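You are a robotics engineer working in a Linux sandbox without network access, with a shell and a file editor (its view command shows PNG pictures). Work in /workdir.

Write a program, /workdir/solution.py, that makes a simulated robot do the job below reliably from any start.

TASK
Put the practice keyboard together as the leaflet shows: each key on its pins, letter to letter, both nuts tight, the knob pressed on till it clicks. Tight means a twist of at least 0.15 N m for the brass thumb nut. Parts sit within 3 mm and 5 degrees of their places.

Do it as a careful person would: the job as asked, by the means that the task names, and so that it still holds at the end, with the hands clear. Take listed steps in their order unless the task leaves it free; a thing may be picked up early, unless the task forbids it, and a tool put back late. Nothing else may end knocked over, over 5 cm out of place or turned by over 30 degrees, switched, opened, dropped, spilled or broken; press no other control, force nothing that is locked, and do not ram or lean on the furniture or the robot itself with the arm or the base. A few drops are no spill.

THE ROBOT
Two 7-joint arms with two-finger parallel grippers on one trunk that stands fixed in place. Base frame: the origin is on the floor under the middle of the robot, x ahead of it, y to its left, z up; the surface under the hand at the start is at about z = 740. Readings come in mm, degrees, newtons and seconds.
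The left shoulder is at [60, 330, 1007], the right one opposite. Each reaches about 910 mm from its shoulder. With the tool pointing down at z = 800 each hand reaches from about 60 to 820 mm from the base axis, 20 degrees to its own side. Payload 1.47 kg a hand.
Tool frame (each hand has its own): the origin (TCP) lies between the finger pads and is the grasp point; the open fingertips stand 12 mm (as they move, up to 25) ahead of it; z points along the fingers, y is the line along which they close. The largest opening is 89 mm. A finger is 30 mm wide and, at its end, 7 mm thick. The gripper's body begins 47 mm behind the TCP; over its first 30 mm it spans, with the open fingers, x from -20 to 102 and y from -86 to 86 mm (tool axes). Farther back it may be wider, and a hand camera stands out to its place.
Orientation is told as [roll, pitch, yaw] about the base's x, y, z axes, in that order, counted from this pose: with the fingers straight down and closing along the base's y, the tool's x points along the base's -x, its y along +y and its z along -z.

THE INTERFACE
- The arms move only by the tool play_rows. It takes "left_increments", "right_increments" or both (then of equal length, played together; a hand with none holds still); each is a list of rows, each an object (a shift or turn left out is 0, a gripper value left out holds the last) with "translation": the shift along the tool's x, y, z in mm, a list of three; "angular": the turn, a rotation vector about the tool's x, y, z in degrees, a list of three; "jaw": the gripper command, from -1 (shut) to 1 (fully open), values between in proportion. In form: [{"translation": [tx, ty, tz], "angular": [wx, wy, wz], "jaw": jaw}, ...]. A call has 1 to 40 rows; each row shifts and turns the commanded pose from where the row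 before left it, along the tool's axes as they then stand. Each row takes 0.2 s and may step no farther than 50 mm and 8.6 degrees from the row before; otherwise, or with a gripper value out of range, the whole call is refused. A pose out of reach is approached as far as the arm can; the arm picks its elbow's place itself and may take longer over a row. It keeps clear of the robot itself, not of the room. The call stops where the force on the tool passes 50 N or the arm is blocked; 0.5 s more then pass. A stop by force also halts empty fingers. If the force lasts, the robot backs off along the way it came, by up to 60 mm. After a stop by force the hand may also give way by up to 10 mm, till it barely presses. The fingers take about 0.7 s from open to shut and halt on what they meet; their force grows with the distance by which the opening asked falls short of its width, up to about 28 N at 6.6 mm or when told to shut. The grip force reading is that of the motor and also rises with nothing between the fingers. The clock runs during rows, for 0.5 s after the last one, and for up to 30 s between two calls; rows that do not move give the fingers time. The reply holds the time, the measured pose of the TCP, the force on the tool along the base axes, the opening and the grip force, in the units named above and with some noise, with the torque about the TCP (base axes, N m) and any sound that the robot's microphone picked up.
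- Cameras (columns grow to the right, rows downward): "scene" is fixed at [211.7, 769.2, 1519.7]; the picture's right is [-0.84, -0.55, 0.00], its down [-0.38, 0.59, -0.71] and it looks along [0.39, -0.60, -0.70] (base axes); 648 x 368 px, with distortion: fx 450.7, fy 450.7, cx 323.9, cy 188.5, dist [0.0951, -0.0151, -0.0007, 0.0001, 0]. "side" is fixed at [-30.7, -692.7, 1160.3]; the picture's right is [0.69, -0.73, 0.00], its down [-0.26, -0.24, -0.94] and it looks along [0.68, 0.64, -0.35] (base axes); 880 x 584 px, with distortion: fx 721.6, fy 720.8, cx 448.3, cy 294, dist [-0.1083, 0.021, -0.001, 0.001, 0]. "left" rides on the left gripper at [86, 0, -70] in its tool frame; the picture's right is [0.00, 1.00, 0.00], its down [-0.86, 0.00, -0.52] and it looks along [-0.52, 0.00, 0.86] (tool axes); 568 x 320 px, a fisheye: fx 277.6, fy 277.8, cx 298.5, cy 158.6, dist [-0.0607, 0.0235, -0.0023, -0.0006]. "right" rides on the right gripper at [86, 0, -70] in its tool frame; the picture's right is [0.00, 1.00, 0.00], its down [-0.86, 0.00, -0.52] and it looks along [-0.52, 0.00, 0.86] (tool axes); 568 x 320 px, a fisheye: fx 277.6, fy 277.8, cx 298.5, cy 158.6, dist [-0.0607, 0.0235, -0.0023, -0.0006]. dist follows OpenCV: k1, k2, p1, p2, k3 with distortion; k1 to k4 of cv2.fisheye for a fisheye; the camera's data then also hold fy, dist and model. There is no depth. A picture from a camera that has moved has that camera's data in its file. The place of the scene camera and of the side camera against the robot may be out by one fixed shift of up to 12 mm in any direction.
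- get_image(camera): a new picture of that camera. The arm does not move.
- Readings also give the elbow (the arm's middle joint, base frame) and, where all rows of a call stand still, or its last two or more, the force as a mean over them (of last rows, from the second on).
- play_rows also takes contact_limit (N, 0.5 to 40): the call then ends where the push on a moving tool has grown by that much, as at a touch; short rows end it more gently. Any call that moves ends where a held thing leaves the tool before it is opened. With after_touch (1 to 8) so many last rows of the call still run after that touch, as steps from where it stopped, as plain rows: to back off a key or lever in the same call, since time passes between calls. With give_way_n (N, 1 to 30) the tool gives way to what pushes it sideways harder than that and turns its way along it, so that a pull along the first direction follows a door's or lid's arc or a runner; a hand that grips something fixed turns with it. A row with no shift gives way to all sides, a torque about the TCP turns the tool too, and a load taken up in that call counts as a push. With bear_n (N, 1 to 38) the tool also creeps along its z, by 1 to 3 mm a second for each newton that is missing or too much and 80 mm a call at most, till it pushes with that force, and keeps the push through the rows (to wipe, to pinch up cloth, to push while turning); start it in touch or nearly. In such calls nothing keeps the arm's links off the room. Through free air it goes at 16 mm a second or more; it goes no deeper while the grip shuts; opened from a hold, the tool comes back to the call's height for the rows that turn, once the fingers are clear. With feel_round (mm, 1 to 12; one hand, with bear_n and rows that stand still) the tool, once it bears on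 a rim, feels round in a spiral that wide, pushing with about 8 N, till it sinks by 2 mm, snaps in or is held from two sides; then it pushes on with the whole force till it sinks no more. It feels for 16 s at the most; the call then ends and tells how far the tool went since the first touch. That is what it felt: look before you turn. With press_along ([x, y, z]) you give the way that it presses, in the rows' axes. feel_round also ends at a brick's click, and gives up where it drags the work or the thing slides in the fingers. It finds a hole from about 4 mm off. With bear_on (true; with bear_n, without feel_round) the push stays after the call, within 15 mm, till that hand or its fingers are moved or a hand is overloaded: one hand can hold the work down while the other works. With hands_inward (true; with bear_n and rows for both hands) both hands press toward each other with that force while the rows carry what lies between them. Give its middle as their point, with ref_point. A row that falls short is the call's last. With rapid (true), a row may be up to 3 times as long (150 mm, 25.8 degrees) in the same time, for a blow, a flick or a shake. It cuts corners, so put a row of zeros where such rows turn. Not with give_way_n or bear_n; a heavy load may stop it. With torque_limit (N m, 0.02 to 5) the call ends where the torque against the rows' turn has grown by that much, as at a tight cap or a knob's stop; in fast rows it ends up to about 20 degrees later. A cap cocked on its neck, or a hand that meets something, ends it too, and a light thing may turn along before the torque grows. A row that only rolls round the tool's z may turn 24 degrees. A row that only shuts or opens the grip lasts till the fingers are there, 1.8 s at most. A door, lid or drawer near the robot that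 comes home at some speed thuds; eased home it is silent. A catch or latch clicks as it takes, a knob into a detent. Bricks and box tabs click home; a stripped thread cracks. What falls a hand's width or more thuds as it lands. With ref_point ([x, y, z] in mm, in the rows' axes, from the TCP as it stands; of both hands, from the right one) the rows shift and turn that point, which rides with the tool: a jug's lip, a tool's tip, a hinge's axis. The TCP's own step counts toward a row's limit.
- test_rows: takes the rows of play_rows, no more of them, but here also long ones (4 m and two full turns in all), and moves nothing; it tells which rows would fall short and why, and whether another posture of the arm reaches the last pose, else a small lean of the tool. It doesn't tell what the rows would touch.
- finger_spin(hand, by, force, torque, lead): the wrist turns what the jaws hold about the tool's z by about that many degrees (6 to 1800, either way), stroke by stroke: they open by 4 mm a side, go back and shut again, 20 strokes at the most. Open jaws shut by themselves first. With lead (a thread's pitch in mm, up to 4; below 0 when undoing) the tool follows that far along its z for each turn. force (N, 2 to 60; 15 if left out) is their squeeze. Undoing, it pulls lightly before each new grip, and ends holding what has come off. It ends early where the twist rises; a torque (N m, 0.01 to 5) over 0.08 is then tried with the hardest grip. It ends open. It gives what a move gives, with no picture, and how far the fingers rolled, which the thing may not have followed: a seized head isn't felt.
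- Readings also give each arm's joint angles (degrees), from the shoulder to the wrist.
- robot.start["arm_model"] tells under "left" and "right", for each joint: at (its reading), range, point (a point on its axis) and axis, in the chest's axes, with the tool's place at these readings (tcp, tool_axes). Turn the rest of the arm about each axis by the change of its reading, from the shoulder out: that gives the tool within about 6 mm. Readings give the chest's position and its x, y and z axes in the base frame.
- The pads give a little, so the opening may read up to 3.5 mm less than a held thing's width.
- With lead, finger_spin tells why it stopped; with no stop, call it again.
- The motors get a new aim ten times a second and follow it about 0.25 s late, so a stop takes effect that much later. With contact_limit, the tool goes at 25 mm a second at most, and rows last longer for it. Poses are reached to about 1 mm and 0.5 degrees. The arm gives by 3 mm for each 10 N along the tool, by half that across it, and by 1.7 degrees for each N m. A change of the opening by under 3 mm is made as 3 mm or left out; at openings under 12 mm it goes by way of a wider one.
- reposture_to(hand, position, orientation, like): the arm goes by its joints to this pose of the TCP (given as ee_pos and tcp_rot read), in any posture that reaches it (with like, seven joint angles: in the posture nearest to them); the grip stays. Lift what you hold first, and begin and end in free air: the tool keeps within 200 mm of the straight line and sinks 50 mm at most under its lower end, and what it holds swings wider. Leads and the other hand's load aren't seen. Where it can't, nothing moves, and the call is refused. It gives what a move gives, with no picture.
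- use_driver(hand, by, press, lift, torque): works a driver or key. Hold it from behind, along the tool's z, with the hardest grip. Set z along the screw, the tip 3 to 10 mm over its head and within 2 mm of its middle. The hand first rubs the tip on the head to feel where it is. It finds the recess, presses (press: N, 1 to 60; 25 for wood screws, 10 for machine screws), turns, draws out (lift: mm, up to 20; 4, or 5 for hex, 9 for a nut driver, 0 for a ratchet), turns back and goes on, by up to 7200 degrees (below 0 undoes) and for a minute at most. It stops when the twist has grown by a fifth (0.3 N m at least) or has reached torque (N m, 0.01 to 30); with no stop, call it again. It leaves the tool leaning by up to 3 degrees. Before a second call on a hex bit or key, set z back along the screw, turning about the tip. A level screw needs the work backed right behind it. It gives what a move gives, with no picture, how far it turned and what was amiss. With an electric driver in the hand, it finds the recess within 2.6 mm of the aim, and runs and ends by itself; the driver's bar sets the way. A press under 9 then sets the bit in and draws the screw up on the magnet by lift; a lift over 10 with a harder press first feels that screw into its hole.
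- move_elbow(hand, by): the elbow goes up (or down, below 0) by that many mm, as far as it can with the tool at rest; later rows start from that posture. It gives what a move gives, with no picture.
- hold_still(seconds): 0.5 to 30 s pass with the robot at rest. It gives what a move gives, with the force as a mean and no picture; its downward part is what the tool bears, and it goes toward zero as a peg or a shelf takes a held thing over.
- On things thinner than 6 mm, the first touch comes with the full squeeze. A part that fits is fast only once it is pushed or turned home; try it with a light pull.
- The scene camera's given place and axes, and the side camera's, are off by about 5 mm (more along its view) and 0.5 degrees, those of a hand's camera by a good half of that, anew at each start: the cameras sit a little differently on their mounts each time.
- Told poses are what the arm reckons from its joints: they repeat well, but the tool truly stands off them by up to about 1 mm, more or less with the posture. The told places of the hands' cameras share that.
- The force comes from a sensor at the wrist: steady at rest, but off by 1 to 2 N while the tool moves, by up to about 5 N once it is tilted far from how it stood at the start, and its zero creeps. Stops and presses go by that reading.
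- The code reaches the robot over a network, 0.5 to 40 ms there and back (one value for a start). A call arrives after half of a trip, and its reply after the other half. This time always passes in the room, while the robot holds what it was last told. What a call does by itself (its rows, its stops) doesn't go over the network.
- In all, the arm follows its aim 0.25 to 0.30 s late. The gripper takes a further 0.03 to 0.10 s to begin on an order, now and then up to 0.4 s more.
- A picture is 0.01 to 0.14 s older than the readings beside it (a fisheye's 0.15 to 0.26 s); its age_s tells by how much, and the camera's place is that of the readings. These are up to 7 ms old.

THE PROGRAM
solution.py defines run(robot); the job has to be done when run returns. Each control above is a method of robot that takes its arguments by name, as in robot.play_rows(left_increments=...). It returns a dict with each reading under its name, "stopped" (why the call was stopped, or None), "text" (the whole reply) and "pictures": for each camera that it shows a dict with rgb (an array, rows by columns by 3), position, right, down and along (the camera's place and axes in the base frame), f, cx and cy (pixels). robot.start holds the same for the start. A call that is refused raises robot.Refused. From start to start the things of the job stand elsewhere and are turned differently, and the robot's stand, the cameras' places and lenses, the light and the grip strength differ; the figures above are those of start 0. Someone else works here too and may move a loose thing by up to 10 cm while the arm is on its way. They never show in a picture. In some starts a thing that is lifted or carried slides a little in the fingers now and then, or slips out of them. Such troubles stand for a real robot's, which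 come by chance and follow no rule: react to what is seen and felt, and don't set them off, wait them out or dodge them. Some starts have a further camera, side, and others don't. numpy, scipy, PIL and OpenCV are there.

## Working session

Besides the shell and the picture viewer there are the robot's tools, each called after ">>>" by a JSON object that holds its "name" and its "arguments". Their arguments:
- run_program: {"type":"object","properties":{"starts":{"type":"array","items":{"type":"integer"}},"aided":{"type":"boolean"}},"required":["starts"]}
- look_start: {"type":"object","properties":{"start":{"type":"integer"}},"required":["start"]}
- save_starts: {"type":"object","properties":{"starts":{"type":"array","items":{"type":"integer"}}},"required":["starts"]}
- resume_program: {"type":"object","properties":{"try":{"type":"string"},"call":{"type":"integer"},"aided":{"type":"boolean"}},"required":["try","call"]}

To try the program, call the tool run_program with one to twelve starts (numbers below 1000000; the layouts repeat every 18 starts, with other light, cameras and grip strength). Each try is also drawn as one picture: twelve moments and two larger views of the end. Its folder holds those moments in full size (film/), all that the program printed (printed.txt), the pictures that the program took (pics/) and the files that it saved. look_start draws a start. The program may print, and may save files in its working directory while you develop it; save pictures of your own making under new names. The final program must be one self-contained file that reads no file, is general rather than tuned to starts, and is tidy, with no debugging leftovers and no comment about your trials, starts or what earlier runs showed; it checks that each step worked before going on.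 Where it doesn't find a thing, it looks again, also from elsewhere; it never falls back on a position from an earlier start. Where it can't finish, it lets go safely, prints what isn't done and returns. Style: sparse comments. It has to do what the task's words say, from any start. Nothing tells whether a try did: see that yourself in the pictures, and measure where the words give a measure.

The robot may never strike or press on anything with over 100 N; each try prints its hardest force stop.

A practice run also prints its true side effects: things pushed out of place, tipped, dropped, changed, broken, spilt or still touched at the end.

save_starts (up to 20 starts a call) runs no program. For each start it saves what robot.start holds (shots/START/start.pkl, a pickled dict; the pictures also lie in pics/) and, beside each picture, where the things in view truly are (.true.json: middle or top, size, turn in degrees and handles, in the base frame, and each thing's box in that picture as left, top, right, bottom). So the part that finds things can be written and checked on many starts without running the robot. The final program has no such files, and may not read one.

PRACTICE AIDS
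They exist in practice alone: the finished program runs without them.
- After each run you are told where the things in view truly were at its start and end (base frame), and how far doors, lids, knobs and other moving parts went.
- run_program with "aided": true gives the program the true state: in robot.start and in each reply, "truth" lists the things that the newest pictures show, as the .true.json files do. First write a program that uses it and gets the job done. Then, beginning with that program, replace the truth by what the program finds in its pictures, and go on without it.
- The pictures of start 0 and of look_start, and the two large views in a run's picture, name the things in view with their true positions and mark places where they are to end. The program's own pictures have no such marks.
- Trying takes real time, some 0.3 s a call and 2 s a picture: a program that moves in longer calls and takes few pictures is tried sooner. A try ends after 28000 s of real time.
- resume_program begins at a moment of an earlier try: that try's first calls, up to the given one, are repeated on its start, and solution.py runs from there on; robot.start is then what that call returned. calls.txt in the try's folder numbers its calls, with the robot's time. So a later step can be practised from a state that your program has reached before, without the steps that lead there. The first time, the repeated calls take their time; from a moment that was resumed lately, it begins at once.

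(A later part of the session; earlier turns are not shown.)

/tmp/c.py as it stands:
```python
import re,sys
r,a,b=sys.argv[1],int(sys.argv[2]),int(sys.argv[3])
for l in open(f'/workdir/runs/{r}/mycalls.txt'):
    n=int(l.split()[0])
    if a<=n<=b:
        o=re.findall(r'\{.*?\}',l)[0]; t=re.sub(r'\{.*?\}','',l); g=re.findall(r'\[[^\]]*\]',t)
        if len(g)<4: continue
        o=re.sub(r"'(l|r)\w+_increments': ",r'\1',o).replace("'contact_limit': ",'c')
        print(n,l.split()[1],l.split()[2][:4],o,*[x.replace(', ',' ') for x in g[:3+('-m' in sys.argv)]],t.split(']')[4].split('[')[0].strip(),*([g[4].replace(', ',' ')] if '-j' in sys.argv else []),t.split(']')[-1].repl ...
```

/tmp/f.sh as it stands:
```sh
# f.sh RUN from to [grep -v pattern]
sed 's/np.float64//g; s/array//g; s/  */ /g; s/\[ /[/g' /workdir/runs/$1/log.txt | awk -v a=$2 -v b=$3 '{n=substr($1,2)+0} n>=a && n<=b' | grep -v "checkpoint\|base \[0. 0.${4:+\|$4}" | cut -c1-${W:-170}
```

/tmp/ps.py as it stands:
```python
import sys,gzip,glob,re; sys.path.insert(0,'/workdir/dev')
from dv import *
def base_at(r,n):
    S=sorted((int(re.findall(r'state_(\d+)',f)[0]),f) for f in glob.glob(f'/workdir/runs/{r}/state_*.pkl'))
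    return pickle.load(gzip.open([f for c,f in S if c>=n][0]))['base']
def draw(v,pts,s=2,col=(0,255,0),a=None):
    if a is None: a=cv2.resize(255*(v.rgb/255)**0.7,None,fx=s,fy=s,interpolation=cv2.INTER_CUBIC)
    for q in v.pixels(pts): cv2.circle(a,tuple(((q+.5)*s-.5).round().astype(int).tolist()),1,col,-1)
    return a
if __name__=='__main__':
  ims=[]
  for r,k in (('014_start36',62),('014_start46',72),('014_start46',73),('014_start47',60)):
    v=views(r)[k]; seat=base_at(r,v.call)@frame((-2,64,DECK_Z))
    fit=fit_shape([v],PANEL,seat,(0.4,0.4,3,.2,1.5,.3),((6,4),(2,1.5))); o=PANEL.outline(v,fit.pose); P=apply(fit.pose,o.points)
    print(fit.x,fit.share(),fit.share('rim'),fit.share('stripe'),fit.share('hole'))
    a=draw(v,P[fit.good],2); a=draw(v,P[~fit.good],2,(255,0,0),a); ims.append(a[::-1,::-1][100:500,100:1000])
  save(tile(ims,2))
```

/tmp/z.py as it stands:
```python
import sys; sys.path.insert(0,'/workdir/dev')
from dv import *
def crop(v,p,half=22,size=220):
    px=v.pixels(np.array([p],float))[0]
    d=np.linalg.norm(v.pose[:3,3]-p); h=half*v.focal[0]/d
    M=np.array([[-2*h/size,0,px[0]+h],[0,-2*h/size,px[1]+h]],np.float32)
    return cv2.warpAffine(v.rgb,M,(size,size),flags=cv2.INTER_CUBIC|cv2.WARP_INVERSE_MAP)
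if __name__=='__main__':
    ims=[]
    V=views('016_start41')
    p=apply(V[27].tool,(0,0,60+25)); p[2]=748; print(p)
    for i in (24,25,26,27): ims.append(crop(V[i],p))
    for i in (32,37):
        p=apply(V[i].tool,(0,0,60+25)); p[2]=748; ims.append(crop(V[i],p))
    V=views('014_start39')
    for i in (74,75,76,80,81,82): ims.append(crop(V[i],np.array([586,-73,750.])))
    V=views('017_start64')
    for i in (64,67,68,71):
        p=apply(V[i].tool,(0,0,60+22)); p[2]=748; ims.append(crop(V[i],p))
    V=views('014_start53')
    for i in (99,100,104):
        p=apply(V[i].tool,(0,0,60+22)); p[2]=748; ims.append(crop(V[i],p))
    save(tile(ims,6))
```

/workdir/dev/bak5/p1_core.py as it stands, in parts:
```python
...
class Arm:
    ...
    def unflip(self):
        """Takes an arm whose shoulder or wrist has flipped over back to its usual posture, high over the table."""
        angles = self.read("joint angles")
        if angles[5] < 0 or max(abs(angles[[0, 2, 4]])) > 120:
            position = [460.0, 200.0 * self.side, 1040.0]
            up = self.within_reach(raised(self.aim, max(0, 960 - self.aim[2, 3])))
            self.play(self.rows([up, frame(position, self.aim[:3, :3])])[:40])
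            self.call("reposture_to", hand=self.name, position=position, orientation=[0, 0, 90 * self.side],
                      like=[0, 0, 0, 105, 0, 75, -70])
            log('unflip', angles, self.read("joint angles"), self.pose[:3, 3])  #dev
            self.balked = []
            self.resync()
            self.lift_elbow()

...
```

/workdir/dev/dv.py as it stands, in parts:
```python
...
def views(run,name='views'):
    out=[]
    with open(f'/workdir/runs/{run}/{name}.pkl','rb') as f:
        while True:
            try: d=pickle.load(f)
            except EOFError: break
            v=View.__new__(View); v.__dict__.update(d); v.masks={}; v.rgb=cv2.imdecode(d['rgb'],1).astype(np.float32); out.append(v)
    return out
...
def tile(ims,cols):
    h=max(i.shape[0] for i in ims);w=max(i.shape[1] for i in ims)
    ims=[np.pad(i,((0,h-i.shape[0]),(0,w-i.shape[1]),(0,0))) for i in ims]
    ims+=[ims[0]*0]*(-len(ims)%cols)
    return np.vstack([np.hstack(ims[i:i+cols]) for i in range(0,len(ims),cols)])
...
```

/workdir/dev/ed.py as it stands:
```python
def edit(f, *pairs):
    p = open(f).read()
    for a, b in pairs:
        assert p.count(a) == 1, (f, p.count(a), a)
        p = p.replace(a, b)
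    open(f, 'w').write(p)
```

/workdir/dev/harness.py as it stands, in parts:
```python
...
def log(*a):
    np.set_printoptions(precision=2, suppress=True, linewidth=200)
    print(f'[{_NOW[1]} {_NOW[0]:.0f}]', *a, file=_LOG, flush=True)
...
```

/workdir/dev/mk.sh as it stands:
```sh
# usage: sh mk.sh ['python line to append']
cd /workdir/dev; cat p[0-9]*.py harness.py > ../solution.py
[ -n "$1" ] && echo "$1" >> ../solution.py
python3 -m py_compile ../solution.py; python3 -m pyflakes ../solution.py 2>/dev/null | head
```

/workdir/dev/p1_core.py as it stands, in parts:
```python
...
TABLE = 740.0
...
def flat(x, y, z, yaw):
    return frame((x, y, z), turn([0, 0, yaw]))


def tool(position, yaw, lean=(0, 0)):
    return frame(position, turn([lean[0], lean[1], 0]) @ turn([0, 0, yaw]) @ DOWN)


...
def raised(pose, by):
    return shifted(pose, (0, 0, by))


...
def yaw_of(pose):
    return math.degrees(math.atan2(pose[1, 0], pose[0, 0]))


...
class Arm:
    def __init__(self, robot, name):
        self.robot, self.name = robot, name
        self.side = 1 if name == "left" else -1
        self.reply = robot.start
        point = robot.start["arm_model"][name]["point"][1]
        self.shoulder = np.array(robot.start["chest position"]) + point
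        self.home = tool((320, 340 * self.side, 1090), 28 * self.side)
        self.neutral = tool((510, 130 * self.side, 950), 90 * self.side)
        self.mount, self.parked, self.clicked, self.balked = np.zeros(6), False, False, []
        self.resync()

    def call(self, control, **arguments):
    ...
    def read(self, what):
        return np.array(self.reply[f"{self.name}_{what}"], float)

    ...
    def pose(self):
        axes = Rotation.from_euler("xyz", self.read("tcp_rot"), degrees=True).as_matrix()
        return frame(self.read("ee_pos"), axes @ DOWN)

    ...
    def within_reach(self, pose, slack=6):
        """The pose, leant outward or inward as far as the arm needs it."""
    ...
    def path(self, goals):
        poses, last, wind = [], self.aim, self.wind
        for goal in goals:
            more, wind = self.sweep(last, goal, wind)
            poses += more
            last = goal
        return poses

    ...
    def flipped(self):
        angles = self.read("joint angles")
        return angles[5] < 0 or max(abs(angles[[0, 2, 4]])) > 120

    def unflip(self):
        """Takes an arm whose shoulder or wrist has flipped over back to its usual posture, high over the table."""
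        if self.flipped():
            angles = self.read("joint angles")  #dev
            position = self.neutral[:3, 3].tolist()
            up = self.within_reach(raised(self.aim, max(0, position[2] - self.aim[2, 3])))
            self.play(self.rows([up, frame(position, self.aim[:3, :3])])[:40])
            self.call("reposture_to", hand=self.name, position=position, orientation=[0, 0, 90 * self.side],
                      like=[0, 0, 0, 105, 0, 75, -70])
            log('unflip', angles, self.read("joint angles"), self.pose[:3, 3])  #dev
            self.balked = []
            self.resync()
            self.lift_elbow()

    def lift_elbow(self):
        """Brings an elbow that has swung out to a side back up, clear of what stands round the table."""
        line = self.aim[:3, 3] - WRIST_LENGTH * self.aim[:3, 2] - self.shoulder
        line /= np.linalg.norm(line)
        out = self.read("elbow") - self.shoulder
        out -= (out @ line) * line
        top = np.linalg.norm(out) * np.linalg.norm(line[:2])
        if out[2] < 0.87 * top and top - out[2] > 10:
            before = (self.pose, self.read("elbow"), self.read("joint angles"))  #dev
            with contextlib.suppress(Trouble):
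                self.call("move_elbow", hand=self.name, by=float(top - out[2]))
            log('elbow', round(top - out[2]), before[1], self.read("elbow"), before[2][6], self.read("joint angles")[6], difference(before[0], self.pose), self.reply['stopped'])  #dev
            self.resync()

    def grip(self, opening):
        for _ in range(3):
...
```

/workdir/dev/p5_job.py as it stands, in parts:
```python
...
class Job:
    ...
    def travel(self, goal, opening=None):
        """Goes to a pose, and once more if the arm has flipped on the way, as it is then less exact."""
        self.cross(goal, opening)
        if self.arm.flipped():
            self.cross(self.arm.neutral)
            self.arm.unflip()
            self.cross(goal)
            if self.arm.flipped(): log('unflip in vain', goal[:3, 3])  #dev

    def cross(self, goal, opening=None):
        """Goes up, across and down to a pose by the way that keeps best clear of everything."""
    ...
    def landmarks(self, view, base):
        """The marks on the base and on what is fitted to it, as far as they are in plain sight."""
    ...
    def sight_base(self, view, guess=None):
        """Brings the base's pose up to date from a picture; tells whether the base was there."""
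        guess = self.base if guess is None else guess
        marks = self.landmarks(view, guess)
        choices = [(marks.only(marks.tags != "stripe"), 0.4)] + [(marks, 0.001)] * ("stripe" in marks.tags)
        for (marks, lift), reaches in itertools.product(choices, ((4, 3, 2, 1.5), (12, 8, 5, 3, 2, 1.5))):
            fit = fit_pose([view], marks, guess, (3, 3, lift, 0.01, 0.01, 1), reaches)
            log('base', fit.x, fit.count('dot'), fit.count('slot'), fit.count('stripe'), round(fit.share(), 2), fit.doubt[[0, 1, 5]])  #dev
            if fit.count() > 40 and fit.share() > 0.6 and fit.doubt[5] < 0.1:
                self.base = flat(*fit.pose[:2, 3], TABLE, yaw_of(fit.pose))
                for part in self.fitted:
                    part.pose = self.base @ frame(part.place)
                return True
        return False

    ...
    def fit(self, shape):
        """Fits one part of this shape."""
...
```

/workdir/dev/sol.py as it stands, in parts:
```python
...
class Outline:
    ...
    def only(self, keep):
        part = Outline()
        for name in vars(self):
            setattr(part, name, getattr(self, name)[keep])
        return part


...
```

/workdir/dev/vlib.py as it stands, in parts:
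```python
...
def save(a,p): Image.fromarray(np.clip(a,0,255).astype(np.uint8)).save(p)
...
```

```bash
cd /workdir/runs; grep -n -i "force" 028_start141/mycalls.txt | grep -v "mean\|finger_spin" | cut -c1-500 | head; grep -n -i "50 N\|passed" 028_start141/mycalls.txt | cut -c1-600 | head
```

```text
80:80 115.9 play_rows {'right_increments': 1} [655.7, -237.3, 778.7] [0.0, -0.2, -174.0] [0.2, -0.4, 0.2] [0.05, 0.03, -0.01] 11.9 27.9 [15.8, 39.1, -8.4, 94.2, 7.2, 47.4, -1.6] [279.0, -276.0, 1201.9] stops so far: 1, the hardest at 50 N | stopped in row 1 (right hand): the force on the tool passed its limit at 50 N (the readings are from after the stop); the commanded pose is now the measured one
115:115 178.0 play_rows {'left_increments': 14, 'contact_limit': 3} [588.8, 138.4, 802.3] [0.2, -0.1, -0.2] [0.0, 0.0, 0.6] [-0.03, 0.0, 0.01] 11.6 27.8 [-6.3, 33.2, 29.6, 104.9, -21.9, 47.6, -145.9] [259.9, 326.1, 1226.8] stops so far: 1, the hardest at 50 N | stopped in row 14 (left hand): the force on the tool changed by as much as was asked; the commanded pose now lies on the row's line, as far along as the tool got
139:139 215.4 play_rows {'right_increments': 14, 'contact_limit': 3} [587.6, 42.1, 801.3] [0.4, 0.2, 0.4] [0.3, -0.6, 0.6] [0.06, 0.05, 0.0] 11.6 27.9 [21.0, 46.5, 19.8, 79.4, -16.5, 56.9, -136.4] [284.1, -225.0, 1172.9] stops so far: 1, the hardest at 50 N | stopped in row 14 (right hand): the force on the tool changed by as much as was asked; the commanded pose now lies on the row's line, as far along as the tool got
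155:155 240.2 play_rows {'right_increments': 10, 'contact_limit': 2} [719.6, -156.2, 768.0] [0.0, 0.0, 150.2] [0.2, -0.6, 0.7] [0.04, 0.05, 0.0] 11.9 27.2 [24.5, 57.6, -16.4, 64.4, 16.0, 60.1, 37.2] [316.0, -230.1, 1121.1] stops so far: 1, the hardest at 50 N | stopped in row 10 (right hand): the force on the tool changed by as much as was asked; the commanded pose now lies on the row's line, as far along as the tool got
191:191 297.8 play_rows {'left_increments': 10, 'contact_limit': 2} [387.5, 77.0, 768.3] [0.3, -0.2, 120.1] [-0.2, -0.2, -0.1] [0.08, -0.02, -0.01] 13.2 27.8 [-3.3, 15.6, 39.0, 140.0, -19.7, 29.5, -7.9] [179.9, 304.1, 1278.1] stops so far: 1, the hardest at 50 N | stopped in row 10 (left hand): the force on the tool changed by as much as was asked; the commanded pose now lies on the row's line, as far along as the tool got
211:211 331.8 play_rows {'left_increments': 13, 'contact_limit': 3} [531.1, 147.6, 804.7] [-0.1, 0.6, 0.0] [-0.1, -0.1, -0.5] [0.04, -0.07, -0.01] 22.7 27.9 [-13.2, 24.7, 35.8, 118.8, -20.5, 43.0, -144.6] [224.0, 337.0, 1254.9] stops so far: 1, the hardest at 50 N | stopped in row 13 (left hand): the force on the tool changed by as much as was asked; the commanded pose now lies on the row's line, as far along as the tool got
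233:233 364.1 play_rows {'left_increments': 13, 'contact_limit': 3} [531.6, 124.2, 807.7] [-0.3, 0.1, -0.4] [-0.3, 0.3, -0.5] [0.04, -0.04, 0.03] 22.4 28.0 [-10.9, 25.9, 36.2, 117.0, -21.5, 43.6, -142.0] [228.9, 331.0, 1252.1] stops so far: 1, the hardest at 50 N | stopped in row 13 (left hand): the force on the tool changed by as much as was asked; the commanded pose now lies on the row's line, as far along as the tool got
255:255 392.1 play_rows {'left_increments': 10, 'contact_limit': 2} [481.3, 401.2, 768.7] [0.0, 0.1, -150.4] [-0.4, 0.1, 0.1] [-0.02, -0.03, -0.02] 13.2 27.8 [-17.8, 13.7, 7.8, 138.0, -3.9, 28.5, 22.9] [176.0, 360.2, 1279.0] stops so far: 1, the hardest at 50 N | stopped in row 10 (left hand): the force on the tool changed by as much as was asked; the commanded pose now lies on the row's line, as far along as the tool got
292:292 451.6 play_rows {'right_increments': 10, 'contact_limit': 2} [427.7, -48.1, 766.9] [0.0, -0.6, 90.3] [0.4, -0.3, 0.6] [-0.05, 0.05, 0.01] 12.4 27.7 [6.2, 21.9, 30.3, 129.8, -19.6, 32.3, 141.0] [207.2, -287.0, 1262.0] stops so far: 1, the hardest at 50 N | stopped in row 10 (right hand): the force on the tool changed by as much as was asked; the commanded pose now lies on the row's line, as far along as the tool got
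313:313 480.4 play_rows {'right_increments': 13, 'contact_limit': 3} [531.5, 78.7, 810.2] [-0.2, -0.4, 0.2] [0.7, -0.3, 0.4] [0.01, 0.11, 0.01] 22.7 28.1 [28.6, 40.6, 16.1, 87.1, -13.4, 54.0, -131.3] [253.9, -207.1, 1197.0] stops so far: 1, the hardest at 50 N | stopped in row 13 (right hand): the force on the tool changed by as much as was asked; the commanded pose now lies on the row's line, as far along as the tool got
80:80 115.9 play_rows {'right_increments': 1} [655.7, -237.3, 778.7] [0.0, -0.2, -174.0] [0.2, -0.4, 0.2] [0.05, 0.03, -0.01] 11.9 27.9 [15.8, 39.1, -8.4, 94.2, 7.2, 47.4, -1.6] [279.0, -276.0, 1201.9] stops so far: 1, the hardest at 50 N | stopped in row 1 (right hand): the force on the tool passed its limit at 50 N (the readings are from after the stop); the commanded pose is now the measured one
81:81 116.7 play_rows {'right_increments': 1} [655.9, -237.2, 778.9] [0.0, -0.1, -174.0] [0.2, -0.3, 0.2] [0.05, 0.03, -0.01] 11.9 27.8 [15.8, 39.1, -8.4, 94.1, 7.1, 47.4, -1.6] [279.0, -276.0, 1201.9] stops so far: 1, the hardest at 50 N
82:82 117.6 play_rows {'right_increments': 2} [656.2, -237.0, 791.2] [0.0, -0.1, -174.0] [0.3, -0.4, -0.3] [0.06, 0.04, 0.0] 11.9 27.4 [15.9, 37.9, -8.5, 93.9, 6.9, 48.8, -1.4] [274.1, -277.0, 1206.1] stops so far: 1, the hardest at 50 N
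83:83 125.5 play_rows {'right_increments': 35} [562.4, 15.5, 833.2] [-0.1, -0.1, 0.4] [0.4, -0.4, -0.1] [0.06, 0.07, 0.0] 11.9 27.6 [15.1, 37.5, 24.7, 90.4, -18.0, 56.0, -135.0] [263.1, -252.9, 1209.9] stops so far: 1, the hardest at 50 N
84:84 126.5 hold_still {'seconds': 0.5}  stops so far: 1, the hardest at 50 N
86:86 127.3 play_rows {'right_increments': 1} [586.7, 15.8, 827.0] [-0.1, -0.1, 0.4] [0.2, -0.2, 0.3] [0.05, 0.02, 0.01] 11.9 27.7 [15.6, 41.9, 23.9, 84.0, -18.7, 58.0, -136.4] [277.1, -246.9, 1193.0] stops so far: 1, the hardest at 50 N
87:87 128.1 play_rows {'right_increments': 1} [587.7, 15.5, 826.3] [-0.1, -0.1, 0.4] [0.2, -0.3, -0.2] [0.05, 0.03, -0.01] 11.9 27.4 [15.6, 42.1, 23.8, 83.8, -18.8, 58.0, -136.4] [278.1, -246.9, 1191.9] stops so far: 1, the hardest at 50 N
88:88 128.8 play_rows {'right_increments': 1} [587.2, 14.2, 826.3] [-0.1, -0.1, 0.4] [0.0, -0.2, 0.0] [0.02, 0.01, 0.0] 11.9 27.6 [15.4, 41.9, 23.8, 84.2, -18.7, 57.8, -136.5] [277.1, -248.1, 1193.0] stops so far: 1, the hardest at 50 N
89:89 129.6 play_rows {'right_increments': 1} [587.7, 15.4, 826.3] [0.3, 0.1, -0.1] [0.2, 0.0, 0.1] [-0.01, 0.03, 0.0] 11.9 27.7 [15.3, 42.1, 24.0, 84.0, -18.4, 57.8, -136.3] [278.1, -248.3, 1192.1] stops so far: 1, the hardest at 50 N
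90:90 132.8 play_rows {'right_increments': 13, 'contact_limit': 3} [587.4, 15.7, 800.9] [0.3, 0.0, -0.1] [-0.1, -0.5, 0.7] [0.05, 0.0, -0.02] 11.9 28.3 [15.6, 44.2, 23.3, 84.8, -19.4, 54.9, -135.7] [283.9, -246.1, 1184.1] stops so far: 1, the hardest at 50 N
```

```bash
cd /workdir/runs; grep -h reposture 028*/mycalls.txt | sed 's/{.*}//' | cut -c1-150; python3 /tmp/c.py 028_start141 74 83 100 -m | cut -c1-250; sed -n 264,268p 028_start145/calls.txt | cut -c1-200
cat > /workdir/solution.py <<'EOF'
def run(robot):
    print(robot.start['left_joint angles'], robot.start['left_ee_pos'])
    for pos, like in (([510,130,950],[0,0,0,105,0,75,-70]),([510,130,950],[-50,5,70,113,0,61,-68]),([490,140,950],[0,0,0,105,0,75,-70]),([510,130,1040],[0,0,0,105,0,75,-70]),([460,200,1040],[0,0,0,105,0,75,-70])):
        try:
            r = robot.reposture_to(hand='left', position=pos, orientation=[0,0,90], like=like)
            print(pos, like, 'ok', r['left_joint angles'], r['left_gripper_width'], r['time'])
        except robot.Refused as e:
            print(pos, like, e)
EOF
```

```text
630 1140.4 reposture_to  [509.7, 129.9, 949.7] [-0.1, -0.2, 90.1] [-0.5, -0.6, -0.9] [0.12, -0.07, 0.0] 60.0 0.0 [10.2, 5.4, 14.4, 113.6, -1.7, 61.2, 
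590 1087.2 reposture_to  [510.3, 129.6, 950.3] [-0.2, 0.0, 90.0] [-0.1, -0.2, -0.4] [0.03, -0.02, 0.02] 59.5 0.1 [10.3, 5.3, 14.1, 113.6, -1.5, 61.0, 
459 830.3 reposture_to  [509.5, 129.7, 950.0] [0.1, 0.3, 90.0] [-0.1, 0.1, 0.4] [-0.02, 0.01, -0.01] 60.5 0.1 [11.3, 5.3, 13.1, 113.6, -1.1, 61.2, -65
548 970.7 reposture_to  [509.7, 129.7, 950.3] [-0.1, 0.1, 90.0] [-0.5, -0.3, -0.3] [0.04, -0.09, -0.01] 60.5 0.1 [9.9, 5.3, 14.6, 113.7, -1.5, 61.1, -
4 10.2 reposture_to  [510.3, 130.0, 950.5] [-0.1, 0.0, 89.9] [-0.1, -0.1, 0.0] [0.02, -0.02, 0.0] 88.7 0.1 [13.6, 5.3, 10.8, 113.6, -1.2, 61.1, -65.3]
449 811.9 reposture_to  [510.0, 130.0, 949.9] [-0.1, 0.1, 89.8] [-0.2, 0.1, -0.3] [-0.02, -0.02, 0.0] 60.5 0.1 [6.6, 5.4, 17.9, 113.8, -1.9, 61.0, -64
252 381.7 reposture_to  [509.8, 129.8, 950.1] [0.0, 0.1, 90.1] [-0.2, 0.0, 0.4] [0.0, -0.03, 0.0] 60.5 0.1 [7.5, 5.4, 17.0, 113.6, -1.7, 61.2, -64.7] 
593 1061.2 reposture_to  [510.0, 130.5, 950.2] [-0.1, 0.2, 90.1] [-0.4, -0.1, 0.2] [0.03, -0.08, 0.01] 60.5 0.1 [11.0, 5.2, 13.3, 113.7, -1.2, 61.1, -
341 504.8 reposture_to  [509.5, 130.2, 949.4] [-0.1, 0.0, 90.1] [0.0, 0.5, -0.5] [-0.07, 0.0, 0.02] 79.9 0.1 [10.6, 5.2, 13.8, 113.8, -1.4, 61.0, -64.
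504 900.5 reposture_to  [510.3, 130.4, 949.5] [-0.1, 0.0, 90.0] [-0.2, 0.3, 0.5] [-0.06, -0.05, 0.01] 60.5 0.1 [10.6, 5.3, 13.8, 113.7, -1.5, 61.0, -6
76 112.0 play {r1} [655.9 -236.6 817.9] [0.0 -0.1 -174.0] [0.3 -0.1 0.1] [0.01 0.05 -0.01] 27.5 0.0 
77 112.7 play {r1} [655.9 -236.6 818.0] [0.0 -0.1 -174.0] [0.3 -0.1 0.2] [0.0 0.04 0.0] 27.5 0.1 
78 113.5 play {r1} [655.8 -237.4 797.9] [0.0 -0.1 -174.0] [0.4 -0.3 0.1] [0.06 0.07 0.0] 27.5 0.2 
79 115.1 play {r5, c4} [655.9 -237.3 778.4] [0.0 -0.1 -174.0] [0.3 -0.2 0.1] [0.03 0.04 0.0] 27.5 0.1 
80 115.9 play {r1} [655.7 -237.3 778.7] [0.0 -0.2 -174.0] [0.2 -0.4 0.2] [0.05 0.03 -0.01] 11.9 27.9 stops so far: 1, the hardest at 50 N | stopped in row 1 (right hand): the force on the tool passed
81 116.7 play {r1} [655.9 -237.2 778.9] [0.0 -0.1 -174.0] [0.2 -0.3 0.2] [0.05 0.03 -0.01] 11.9 27.8 stops so far: 1, the hardest at 50 N
82 117.6 play {r2} [656.2 -237.0 791.2] [0.0 -0.1 -174.0] [0.3 -0.4 -0.3] [0.06 0.04 0.0] 11.9 27.4 stops so far: 1, the hardest at 50 N
83 125.5 play {r35} [562.4 15.5 833.2] [-0.1 -0.1 0.4] [0.4 -0.4 -0.1] [0.06 0.07 0.0] 11.9 27.6 stops so far: 1, the hardest at 50 N
264 421.2 s play_rows
265 425.0 s play_rows
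266 425.9 s play_rows
267 427.0 s hold_still
268 427.7 s play_rows
```

>>> {"name": "resume_program", "arguments": {"try": "028_start145", "call": 266}}

```text
start 145: the program ran to its end; ended at 429 s after 5 calls; force stops 0; side effects: kb note e is still touched; picture: runs/029_start145/film.png
truly, at the start (base frame, mm): low c piano key middle [752.0, 362.0, 748.0], turned -102.0 degrees; black piano key middle [529.0, 283.0, 753.0], turned -95.0 degrees; note d piano key middle [761.0, -261.0, 748.0], turned 131.0 degrees; black piano key middle [416.0, -296.0, 753.0], turned 134.0 degrees; note e piano key middle [514.0, 538.0, 748.0], turned -90.0 degrees; note f piano key middle [594.0, -246.0, 748.0], turned -70.0 degrees; black piano key middle [646.0, -353.0, 753.0], turned -163.0 degrees; note g piano key middle [466.0, 379.0, 748.0], turned 111.0 degrees; black piano key middle [643.0, 602.0, 753.0], turned 160.0 degrees; note a piano key middle [421.0, -18.0, 748.0], turned -156.0 degrees; black piano key middle [792.0, 14.0, 753.0], turned 179.0 degrees; note b piano key middle [768.0, 446.0, 748.0], turned -113.0 degrees; high c piano key middle [721.0, 305.0, 748.0], turned -87.0 degrees; top panel middle [723.0, 65.0, 746.0], turned -88.0 degrees; brass thumb nut middle [507.0, -125.0, 748.0], turned 42.0 degrees; brass thumb nut middle [423.0, -203.0, 748.0], turned 82.0 degrees
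truly, at the end (base frame, mm): low c piano key middle [575.0, 148.0, 770.0], turned -90.0 degrees; black piano key middle [600.0, 139.0, 775.0], turned -90.0 degrees; note d piano key middle [575.0, 125.0, 770.0], turned -90.0 degrees; black piano key middle [600.0, 42.0, 775.0], turned -90.0 degrees; note e piano key middle [460.0, 246.0, 1018.0], turned 0.0 degrees; note f piano key middle [594.0, -246.0, 748.0], turned -70.0 degrees; black piano key middle [599.0, 16.0, 775.0], turned -90.0 degrees; note g piano key middle [466.0, 379.0, 748.0], turned 111.0 degrees; black piano key middle [599.0, 70.0, 775.0], turned -90.0 degrees; note a piano key middle [421.0, -18.0, 748.0], turned -156.0 degrees; black piano key middle [600.0, 111.0, 775.0], turned -90.0 degrees; note b piano key middle [768.0, 446.0, 748.0], turned -113.0 degrees; high c piano key middle [721.0, 305.0, 748.0], turned -87.0 degrees; top panel middle [723.0, 65.0, 746.0], turned -88.0 degrees; brass thumb nut middle [507.0, -125.0, 748.0], turned 42.0 degrees; brass thumb nut middle [423.0, -203.0, 748.0], turned 82.0 degrees
[-115.7, -6.7, 138.2, 114.2, 5.1, 60.7, -70.1] [509.4, 129.8, 948.3]
[510, 130, 950] [0, 0, 0, 105, 0, 75, -70] it found no way there; nothing moved
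[510, 130, 950] [-50, 5, 70, 113, 0, 61, -68] it found no way there; nothing moved
[490, 140, 950] [0, 0, 0, 105, 0, 75, -70] it found no way there; nothing moved
[510, 130, 1040] [0, 0, 0, 105, 0, 75, -70] it found no way there; nothing moved
[460, 200, 1040] [0, 0, 0, 105, 0, 75, -70] ok [7.9, -11.4, 9.2, 116.9, 1.8, 74.5, -73.5] 22.5 429.4
```

```bash
cd /workdir/runs; grep "passed its limit" 0*/mycalls.txt | sed 's/\[[^]]*\] \[[^]]*\] stops so far/ stops/' | cut -c1-330
```

```text
012_start6/mycalls.txt:73 115.7 play_rows {'right_increments': 1} [367.4, -146.4, 779.3] [0.1, 0.0, 141.4] [0.0, -0.3, 0.1] [0.06, 0.05, 0.0] 11.9 28.0  stops: 1, the hardest at 50 N | stopped in row 1 (right hand): the force on the tool passed its limit at 50 N (the readings are from after the stop); the commanded pose is now t
014_start43/mycalls.txt:76 117.2 play_rows {'right_increments': 1} [365.9, 69.4, 779.0] [-0.1, 0.0, 14.6] [-0.3, -0.5, 2.8] [-0.06, 0.04, 0.0] 12.0 0.0  stops: 1, the hardest at 50 N | stopped in row 1 (right hand): the force on the tool passed its limit at 50 N (the readings are from after the stop); the commanded pose is now t
015_start53/mycalls.txt:471 626.5 play_rows {'left_increments': 16} [701.1, 219.3, 821.9] [0.4, 0.6, -119.9] [-2.5, -0.3, -6.3] [-0.02, -0.05, -0.03] 23.1 27.7  stops: 1, the hardest at 50 N | stopped in row 16 (left hand): the force on the tool passed its limit at 50 N (the readings are from after the stop); the commanded pose 
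015_start53/mycalls.txt:476 634.2 play_rows {'left_increments': 2} [701.9, 220.4, 815.7] [0.0, 0.2, -119.8] [-5.2, 0.3, -1.5] [0.04, 0.14, -0.03] 22.9 27.7  stops: 2, the hardest at 71 N | stopped in row 2 (left hand): the force on the tool passed its limit at 71 N (the readings are from after the stop); the commanded pose is no
015_start53/mycalls.txt:481 642.0 play_rows {'left_increments': 2} [703.0, 220.0, 815.7] [0.1, 0.2, -119.8] [-2.7, 1.2, 2.9] [-0.03, -0.18, -0.03] 22.9 27.8  stops: 3, the hardest at 71 N | stopped in row 2 (left hand): the force on the tool passed its limit at 70 N (the readings are from after the stop); the commanded pose is n
028_start141/mycalls.txt:80 115.9 play_rows {'right_increments': 1} [655.7, -237.3, 778.7] [0.0, -0.2, -174.0] [0.2, -0.4, 0.2] [0.05, 0.03, -0.01] 11.9 27.9  stops: 1, the hardest at 50 N | stopped in row 1 (right hand): the force on the tool passed its limit at 50 N (the readings are from after the stop); the commanded pose is
```

```bash
cd /workdir/dev; cat > /tmp/e.py <<'EOF'
from ed import edit
edit('p1_core.py',
('''        self.neutral = tool((510, 130 * self.side, 950), 90 * self.side)
''',''),
('''        angles = self.read("joint angles")
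        return angles[5] < 0 or max(abs(angles[[0, 2, 4]])) > 120
''','''        """Whether the shoulder or wrist has turned over; the told height is then out by some mm."""
        angles = self.read("joint angles")
        return angles[5] < 0 or max(abs(angles[[0, 2, 4]])) > 120 or abs(angles[0] - angles[2]) > 200
'''),
('''        """Takes an arm whose shoulder or wrist has flipped over back to its usual posture, high over the table."""
''','''        """Takes a flipped arm back to its usual posture, high over the table."""
'''),
('''            position = self.neutral[:3, 3].tolist()
            up = self.within_reach(raised(self.aim, max(0, position[2] - self.aim[2, 3])))
''','''            position = [460.0, 200.0 * self.side, 1040.0]
            up = self.within_reach(raised(self.aim, max(0, 960 - self.aim[2, 3])))
'''),
('''            self.call("reposture_to", hand=self.name, position=position, orientation=[0, 0, 90 * self.side],
                      like=[0, 0, 0, 105, 0, 75, -70])
            log('unflip', angles, self.read("joint angles"), self.pose[:3, 3])  #dev
            self.balked = []
''','''            with contextlib.suppress(Trouble):
                self.call("reposture_to", hand=self.name, position=position, orientation=[0, 0, 90 * self.side],
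                          like=[0, 0, 0, 105, 0, 75, -70])
                self.balked = []
            log('unflip', angles, self.read("joint angles"), self.pose[:3, 3])  #dev
'''))
edit('p5_job.py',
('''        """Goes to a pose, and once more if the arm has flipped on the way, as it is then less exact."""
        self.cross(goal, opening)
        if self.arm.flipped():
            self.cross(self.arm.neutral)
''','''        """Goes to a pose; an empty hand goes there anew if its arm has flipped on the way."""
        self.cross(goal, opening)
        if self.arm.flipped() and not self.held:
'''),
('''        guess = self.base if guess is None else guess
        marks = self.landmarks(view, guess)
        choices = [(marks.only(marks.tags != "stripe"), 0.4)] + [(marks, 0.001)] * ("stripe" in marks.tags)
''','''        guess, flipped = raised(self.base, TABLE - self.base[2, 3]) if guess is None else guess, self.arm.flipped()
        marks = self.landmarks(view, guess)
        choices = [(marks.only(marks.tags != "stripe"), 2 if flipped else 0.4)] + [(marks, 0.001)] * ("stripe" in marks.tags)
'''),
('''                self.base = flat(*fit.pose[:2, 3], TABLE, yaw_of(fit.pose))
''','''                self.base = flat(*fit.pose[:2, 3], fit.pose[2, 3] if flipped else TABLE, yaw_of(fit.pose))
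'''))
EOF
PYTHONPATH=. python3 /tmp/e.py; sh mk.sh; cd ../runs; python3 /tmp/c.py 028_start138 519 531 60 -m | cut -c1-200; W=150 sh /tmp/f.sh 028_start138 519 550
```

```text
520 954.5 play {l14} [319.7 340.1 1090.9] [0.1 0.0 28.0] [0.0 -0.6 -0.7] [0.09 -0.01 0.01] 79.6 0.2 
521 961.3 play {r31} [803.8 -220.2 830.4] [0.1 16.0 -165.0] [-0.5 -0.3 -0.5] [0.03 -0.07 0.02] 60.0 0.1 
524 963.7 play {r1} [808.9 -218.7 809.4] [0.1 16.1 -164.4] [-0.5 -0.1 -0.7] [0.01 -0.08 0.01] 36.0 0.1 
525 964.5 play {r1} [808.9 -218.7 809.6] [0.1 16.1 -164.4] [-0.5 0.0 -0.7] [0.01 -0.07 0.01] 36.0 0.1 
526 965.4 play {r1} [814.0 -217.0 789.8] [0.1 16.0 -164.4] [-0.4 -0.1 -1.1] [0.0 -0.05 0.0] 36.0 0.1 
527 966.9 play {r5, c4} [819.5 -215.3 771.6] [0.1 16.1 -164.4] [-0.5 -0.4 -0.7] [0.04 -0.07 0.01] 36.0 0.1 
528 968.0 play {r1} [819.5 -215.3 771.7] [0.1 16.1 -164.4] [-0.3 -0.3 -0.6] [0.04 -0.05 0.01] 0.0 22.8 
529 969.2 play {r1} [819.5 -215.3 771.7] [0.1 16.1 -164.4] [-0.3 -0.3 -0.8] [0.04 -0.05 0.01] 36.0 0.0 
530 970.1 play {r1} [814.0 -216.6 791.1] [0.1 16.2 -164.4] [0.1 -0.2 -0.1] [0.02 -0.01 0.01] 36.0 0.1 
[519 950] view 72 left
[519 950] base [1.24 -0.44 -0.02 0. 0. -0.57] 44 0 0 0.98 [0.4 0.12 0.23]
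[519 950] base [1.23 -0.45 -0.02 0. -0. -0.57] 44 0 0 0.98 [0.4 0.12 0.23]
[519 950] base [0.37 -0.47 0. 0. -0. 0.3 ] 39 0 103 0.92 [0.13 0.05 0.05]
[519 950] seated nut [0.28 -0.11 -1.65 0. 0. 0. ] 1.7 47 0.76 dot 0
[519 950] plan nut 0 [824.12 -214.61 749.18] left 1019 39.7
[519 950] fetch nut right 42 [-4.82 -1.29 30.76] (-165.0, ([4.14, -15.45])) [650. -24. 740.] 30
[523 962] view 73 right
[523 962] take nut 0 0.73 0.6 [-0.68 0.53 0.05 0. 0. 0.5 ]
[528 968] missed 0.0 0.0
[530 970] TROUBLE the fingers missed the nut [814. -216.6 791.1]
[536 982] view 74 right
[539 985] view 75 right
[542 990] view 76 right
[542 990] guesses nut/0[799. -278.]0.85 knob/0[798. -277.]0.70
[542 990] parts 3 knob[728. 455.]0.97 nut[799. -278.]0.85 
[545 994] view 77 right
[548 999] view 78 right
[548 999] ways nu0:0.79 nu90:0.86 nu180:0.34
[548 999] ways kn0:0.56 kn90:0.49 kn180:0.03
[548 999] inspect nut 0 -> 90 2 0.86 [797.45 -277.39 751.82] 137
[548 999] plan nut 90 [797.45 -277.39 751.82] right 1013 39.7
[548 999] fetch nut right 33 [4.99 -0. 30.76] (180.0, ([0., 16.])) [698. -216. 740.] 120
```

```bash
cd /workdir/runs; W=170 sh /tmp/f.sh 028_start138 549 640 "base"; cat /tmp/m.py; cat /tmp/tu.py
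```

```text
[551 1005] view 79 right
[551 1005] take nut 90 0.66 0 [0.41 0.55 -0. -0. 0. -1.02]
[556 1012] gripped 0.0 23.6 [-0.15 0.61 -0.55 -0. -0.1 -0.02]
[559 1018] laid 3.069748204820371 23.6
[561 1020] plan nut 90 [698.6 -217.04 751.85] right 10 39.7
[563 1029] elbow 61 [192.9 -85. 1112. ] [240.8 -157. 1168. ] 95.7 117.5 [-0.89 -0.42 -0.74 0.18 0.2 -0.06] None
[565 1030] view 80 right
[565 1030] take nut 90 0.65 0 [-0.69 -0.58 0.01 -0. -0. -1.83]
[570 1037] gripped 0.0 23.6 [1.11 -0.52 0.13 0.15 0.2 -0.21]
[573 1045] laid 6.085516100720269 23.6
[578 1050] view 81 right
[581 1056] view 82 right
[584 1060] view 83 right
[584 1060] ways nu0:0.40 nu90:0.79 nu180:-0.03
[584 1060] ways kn0:0.38 kn90:0.43 kn180:-0.05
[584 1060] inspect nut 0 -> 90 3 0.79 [650.45 -24.63 751.96] -57
[584 1060] plan nut 90 [650.45 -24.63 751.96] right 1014 39.7
[584 1060] fetch nut left 14 [0. 0. 27.6] (0.0, ([0., -0.])) [626. -48. 740.] -60
[587 1076] elbow 57 [248. 110.1 1077.8] [275.9 167.9 1133. ] 131.8 147.3 [-0.3 1.22 -0.81 -0.3 -0.2 0. ] None
[590 1087] unflip [-125.5 -6.1 148.2 113.6 4. 61.2 -69.2] [10.3 5.3 14.1 113.6 -1.5 61. -64.9] [510.3 129.6 950.3]
[593 1095] view 84 left
[593 1095] take nut 90 0.58 0 [-1.64 -0.6 -0.04 -0. -0. 2.09]
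[598 1101] gripped 0.0 24.0 [0.3 -0.29 0.27 -0.1 0.1 -0.03]
[601 1106] laid 3.0721562529367934 23.6
[603 1108] plan nut 90 [625.4 -46.96 751.85] right 33 39.7
[606 1122] elbow 13 [348.9 -351. 1076.2] [347. -332.9 1084.9] -115.4 -119.8 [0.3 -0.4 -0.1 -0.1 -0.1 0. ] None
[608 1123] view 85 right
[608 1123] take nut 90 0.73 0 [2.33 1.43 -0.01 -0. 0. -2.6 ]
[613 1130] gripped 0.0 23.6 [-0.52 0.01 0.65 0.2 -0. -0. ]
[616 1138] laid 4.167678128692388 23.6
[621 1142] view 86 right
[624 1146] view 87 right
[627 1156] view 88 right
[627 1156] ways nu0:0.62 nu90:0.50 nu180:0.22
[627 1156] ways kn0:0.44 kn90:0.27 kn180:-0.01
[627 1156] inspect nut 0 -> 0 3 0.62 [553.93 -91.42 749.06] -60
[627 1156] plan nut 0 [553.93 -91.42 749.06] left 35 39.7
[629 1165] elbow 54 [-35. -530.1 1206.2] [-95.9 -382.2 1254.9] -119.0 -145.1 [0.41 0.12 0.1 0.2 0.2 0. ] None
[632 1170] view 89 left
[632 1170] take nut 0 0.87 0.54 [-0.98 0.8 -0.31 -0. 0. 0.04]
[637 1176] gripped 0.0 24.0 [-0.46 -0.5 0.45 0. -0.1 0.15]
import sys; sys.path.insert(0,'/workdir/dev')
from dv import *
# usage: m.py RUN:i,j,k RUN:... [-c cols] [-s scale] [-z] (z = zoom on the fingers)
a=sys.argv[1:]; cols=3; s=1.0; z=False; ims=[]
while a:
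    x=a.pop(0)
    if x=='-c': cols=int(a.pop(0))
    elif x=='-s': s=float(a.pop(0))
    elif x=='-z': z=True
    else:
        r,i=x.split(':'); V=views(r)
        for k in i.split(','):
            im=up(V[int(k)])
            if z: im=255*(np.clip(im[0:260,190:350],0,255)/255)**0.7
            im=np.ascontiguousarray(cv2.resize(im,None,fx=s,fy=s,interpolation=cv2.INTER_CUBIC))
            cv2.putText(im,f'{r[-2:]}:{k}',(4,im.shape[0]-6),0,.6,(255,255,0),2); ims.append(im)
save(tile(ims,cols))
import sys,time; sys.path.insert(0,'/tmp')
from ps import *
from z import crop
def d(p): return f'{p.shape.name}/{p.shape.angle} {p.centre[:2].round()} y{yaw_of(p.pose):.0f} m{p.merit:.2f}'
def overlay(v,p,half):
    size=280; c=p.centre; px=v.pixels(np.array([c],float))[0]; h=half*v.focal[0]/np.linalg.norm(v.pose[:3,3]-c)
    a=np.ascontiguousarray(crop(v,c,half,size))
    for q in v.pixels(apply(p.pose,p.shape.outline(v,p.pose).points)):
        cv2.circle(a,tuple(np.round((px+h-q)*size/2/h).astype(int).tolist()),1,(0,255,0),-1)
    return a
if __name__=='__main__':
  for s in (WHITE_KEYS[6],WHITE_KEYS[1],BLACK_KEY,PANEL,NUT,KNOB):
    for w in TUMBLED[s]: print(s.name,w.angle,w.low.round(1),w.high.round(1),turn_of(w.roll[:3,:3]),fitting_hold(w)[0][:3,3],round(fitting_hold(w)[1],1),[round(offering_pose(w,k)[2,2],1) for k in(1,-1)])
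  ims=[]
  for r,ks,shape in (('017_start63',(52,53,54),WHITE_KEYS[6]),('017_start68',(26,27,28),BLACK_KEY),('016_start41',(24,25,26),NUT),('014_start39',(74,75,76),NUT)):
    V=[views(r)[k] for k in ks]; t=time.time(); ch=Chart(V); base=Part(BASE,base_at(r,V[0].call)); ch.clear_off(base)
    STOCK={s:len(p) for s,p in STEPS}; parts=choose_parts(find_parts(V,ch,STOCK,[]),STOCK,base)
    print(r,[d(p) for p in parts if p.shape is shape])
    for p in parts:
        if p.merit>.55: ch.clear_off(p)
    G=guess_tumbled(V,ch,shape); print('  ',[d(p) for p in G],round(time.time()-t,1))
    if G:
        p=max(G,key=merit_of); print('  ',[d(polished(V,rated(V,w,lying(w,*p.centre[:2],yaw_of(p.pose))))) for w in TUMBLED[shape]])
        ims+=[overlay(v,p,22 if is_round(shape) else 90) for v in V]
  save(tile(ims,6))
```

```bash
cd /workdir/dev; cat /tmp/z.py | head -20; cat > /tmp/q.py <<'EOF'
import sys; sys.path.insert(0,'/tmp')
from tu import *
V=views('028_start138')
ims=[]
for k,c in ((73,(824,-214,750)),(74,(798,-277,750)),(75,(798,-277,750)),(77,(798,-277,750)),(78,(798,-277,750)),(79,(798,-277,750)),(80,(698,-217,750)),(81,(650,-24,750)),(82,(650,-24,750)),(86,(554,-91,750))):
    ims.append(np.ascontiguousarray(crop(V[k],np.array(c,float),25,240)))
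save(tile(ims,5))
EOF
python3 /tmp/q.py
```

```text
import sys; sys.path.insert(0,'/workdir/dev')
from dv import *
def crop(v,p,half=22,size=220):
    px=v.pixels(np.array([p],float))[0]
    d=np.linalg.norm(v.pose[:3,3]-p); h=half*v.focal[0]/d
    M=np.array([[-2*h/size,0,px[0]+h],[0,-2*h/size,px[1]+h]],np.float32)
    return cv2.warpAffine(v.rgb,M,(size,size),flags=cv2.INTER_CUBIC|cv2.WARP_INVERSE_MAP)
if __name__=='__main__':
    ims=[]
    V=views('016_start41')
    p=apply(V[27].tool,(0,0,60+25)); p[2]=748; print(p)
    for i in (24,25,26,27): ims.append(crop(V[i],p))
    for i in (32,37):
        p=apply(V[i].tool,(0,0,60+25)); p[2]=748; ims.append(crop(V[i],p))
    V=views('014_start39')
    for i in (74,75,76,80,81,82): ims.append(crop(V[i],np.array([586,-73,750.])))
    V=views('017_start64')
    for i in (64,67,68,71):
        p=apply(V[i].tool,(0,0,60+22)); p[2]=748; ims.append(crop(V[i],p))
    V=views('014_start53')
```

View /tmp/a.png

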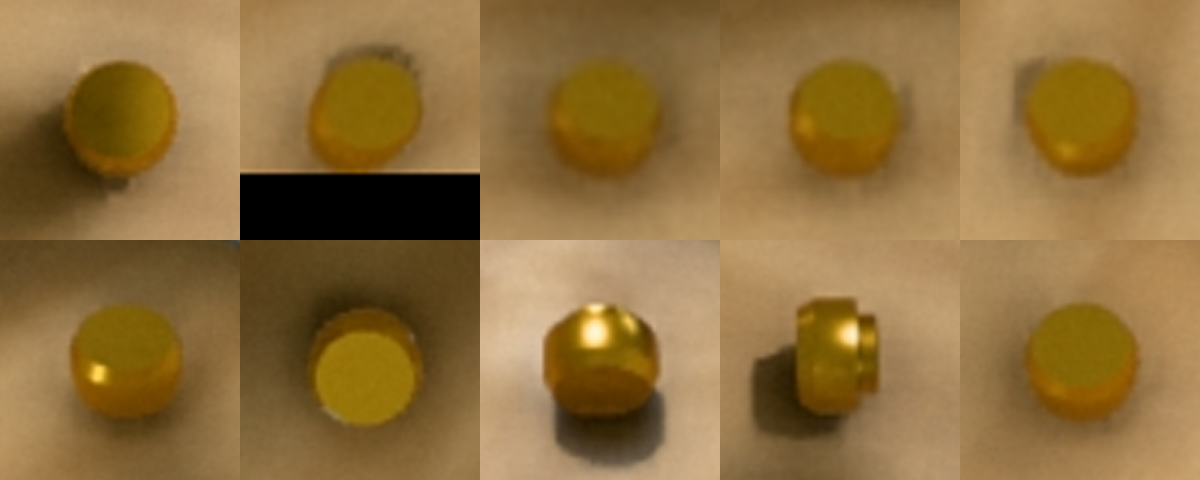

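```bash
cd /workdir/runs; grep -E "ways (nu|kn)" 02[3-8]_*/log.txt 019*/log.txt 02[01]*/log.txt | python3 -c "
import sys,re
R=[]
for l in sys.stdin:
    v=[float(x) for x in re.findall(r'0:(-?[\d.]+)',l)]
    if len(v)==3 and max(v)>.55 and v[1]>max(v[0],v[2])-.1: R.append((round(v[1]-max(v[0],v[2]),2),l.strip()[:90].replace('/log.txt','')))
for r in sorted(R): print(*r)
"; W=170 sh /tmp/f.sh 028_start139 660 730 "base"
```

```text
-0.07 028_start138:[548 999] ways kn0:0.56 kn90:0.49 kn180:0.03
-0.02 028_start137:[437 618] ways nu0:0.85 nu90:0.83 nu180:0.24
-0.01 028_start136:[525 802] ways nu0:0.94 nu90:0.93 nu180:0.39
0.07 028_start138:[548 999] ways nu0:0.79 nu90:0.86 nu180:0.34
0.09 028_start139:[638 1091] ways nu0:0.50 nu90:0.59 nu180:-0.02
0.13 025_start10:[713 1193] ways nu0:0.81 nu90:0.94 nu180:0.32
0.14 028_start136:[661 1188] ways nu0:0.75 nu90:0.89 nu180:0.15
0.16 028_start139:[644 1100] ways nu0:0.50 nu90:0.66 nu180:-0.04
0.17 028_start136:[474 700] ways nu0:0.82 nu90:0.99 nu180:0.37
0.17 028_start136:[484 716] ways nu0:0.82 nu90:0.99 nu180:0.37
0.25 027_start119:[487 859] ways nu0:0.48 nu90:0.73 nu180:0.07
0.29 028_start136:[670 1204] ways nu0:0.58 nu90:0.87 nu180:0.17
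0.31 024_start2:[613 1120] ways nu0:0.55 nu90:0.86 nu180:-0.05
0.31 025_start8:[830 1615] ways nu0:0.31 nu90:0.62 nu180:-0.09
0.32 028_start136:[661 1188] ways nu0:0.56 nu90:0.88 nu180:0.11
0.32 028_start137:[528 919] ways nu0:0.48 nu90:0.80 nu180:0.09
0.35 025_start8:[830 1615] ways kn0:0.53 kn90:0.88 kn180:-0.11
0.39 028_start138:[584 1060] ways nu0:0.40 nu90:0.79 nu180:-0.03
0.44 024_start2:[550 996] ways nu0:0.48 nu90:0.92 nu180:0.26
0.45 028_start136:[525 802] ways nu0:0.50 nu90:0.95 nu180:0.10
0.51 025_start10:[713 1193] ways nu0:0.40 nu90:0.91 nu180:0.31
0.52 025_start8:[678 1211] ways nu0:0.40 nu90:0.92 nu180:0.24
0.53 028_start137:[437 618] ways nu0:0.39 nu90:0.92 nu180:0.32
0.54 028_start136:[474 700] ways nu0:0.43 nu90:0.97 nu180:0.07
0.54 028_start136:[484 716] ways nu0:0.43 nu90:0.97 nu180:0.07
[660 1129] view 107 right
[660 1129] take nut 90 0.83 0 [1.44 -3.68 -0.02 -0. 0. 0.98]
[665 1136] gripped 0.0 23.5 [-0.13 0.08 0.31 -0.03 0. -0.14]
[667 1140] TROUBLE the right arm was stopped: stopped in row 13 (right hand): the held thing left the tool; the commanded pose is now the measured one [439.6 -185.8 815. 
[674 1155] view 108 right
[677 1158] view 109 right
[680 1162] view 110 right
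[680 1162] guesses nut/0[453. -229.]0.76 knob/0[452. -228.]0.63
[680 1162] parts 3 knob[821. 319.]0.96 nut[453. -229.]0.76 
[683 1166] view 111 right
[686 1172] view 112 right
[689 1177] view 113 right
[689 1177] ways nu0:0.88 nu90:0.56 nu180:0.31
[689 1177] ways kn0:0.55 kn90:0.26 kn180:0.00
[689 1177] inspect nut 0 -> 0 3 0.88 [453.92 -229.65 748.76] 1
[689 1177] plan nut 0 [453.92 -229.65 748.76] right 1015 39.7
[689 1177] fetch nut right 39 [0. 0. 27.6] (29.999999999999996, ([0., -0.])) [410. 0. 740.] 30
[692 1183] view 114 right
[692 1183] take nut 0 0.0 0.0 [0. -0. 0. 0. -0. -0.]
[692 1183] TROUBLE the nut is not where it was [454.1 -229.1 827.8]
[700 1199] view 115 right
[703 1202] view 116 right
[706 1206] view 117 right
[706 1206] guesses nut/0[395. -256.]0.84 knob/0[395. -256.]0.74
[706 1206] parts 3 knob[821. 319.]0.96 nut[395. -256.]0.84 
[709 1210] view 118 right
[712 1217] view 119 right
[715 1222] view 120 right
[715 1222] ways nu0:0.86 nu90:0.59 nu180:0.27
[715 1222] ways kn0:0.55 kn90:0.28 kn180:-0.04
[715 1222] inspect nut 0 -> 0 3 0.86 [394.98 -255.71 748.92] -3
[715 1222] plan nut 0 [394.98 -255.71 748.92] right 1017 39.7
[715 1222] fetch nut right 40 [0. 0. 27.6] (45.00000000000001, ([0., -0.])) [434. -120. 740.] 0
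[718 1227] view 121 right
[718 1227] take nut 0 0.68 0.46 [-0.41 -0.45 -0.09 0. -0. -0.4 ]
[723 1232] gripped 0.0 24.1 [-0.69 0.24 0.53 -0.1 -0.1 0.16]
[726 1238] laid 2.5331443151545736 24.1
[728 1240] plan nut 0 [434. -120. 749.2] left 32 39.7
```

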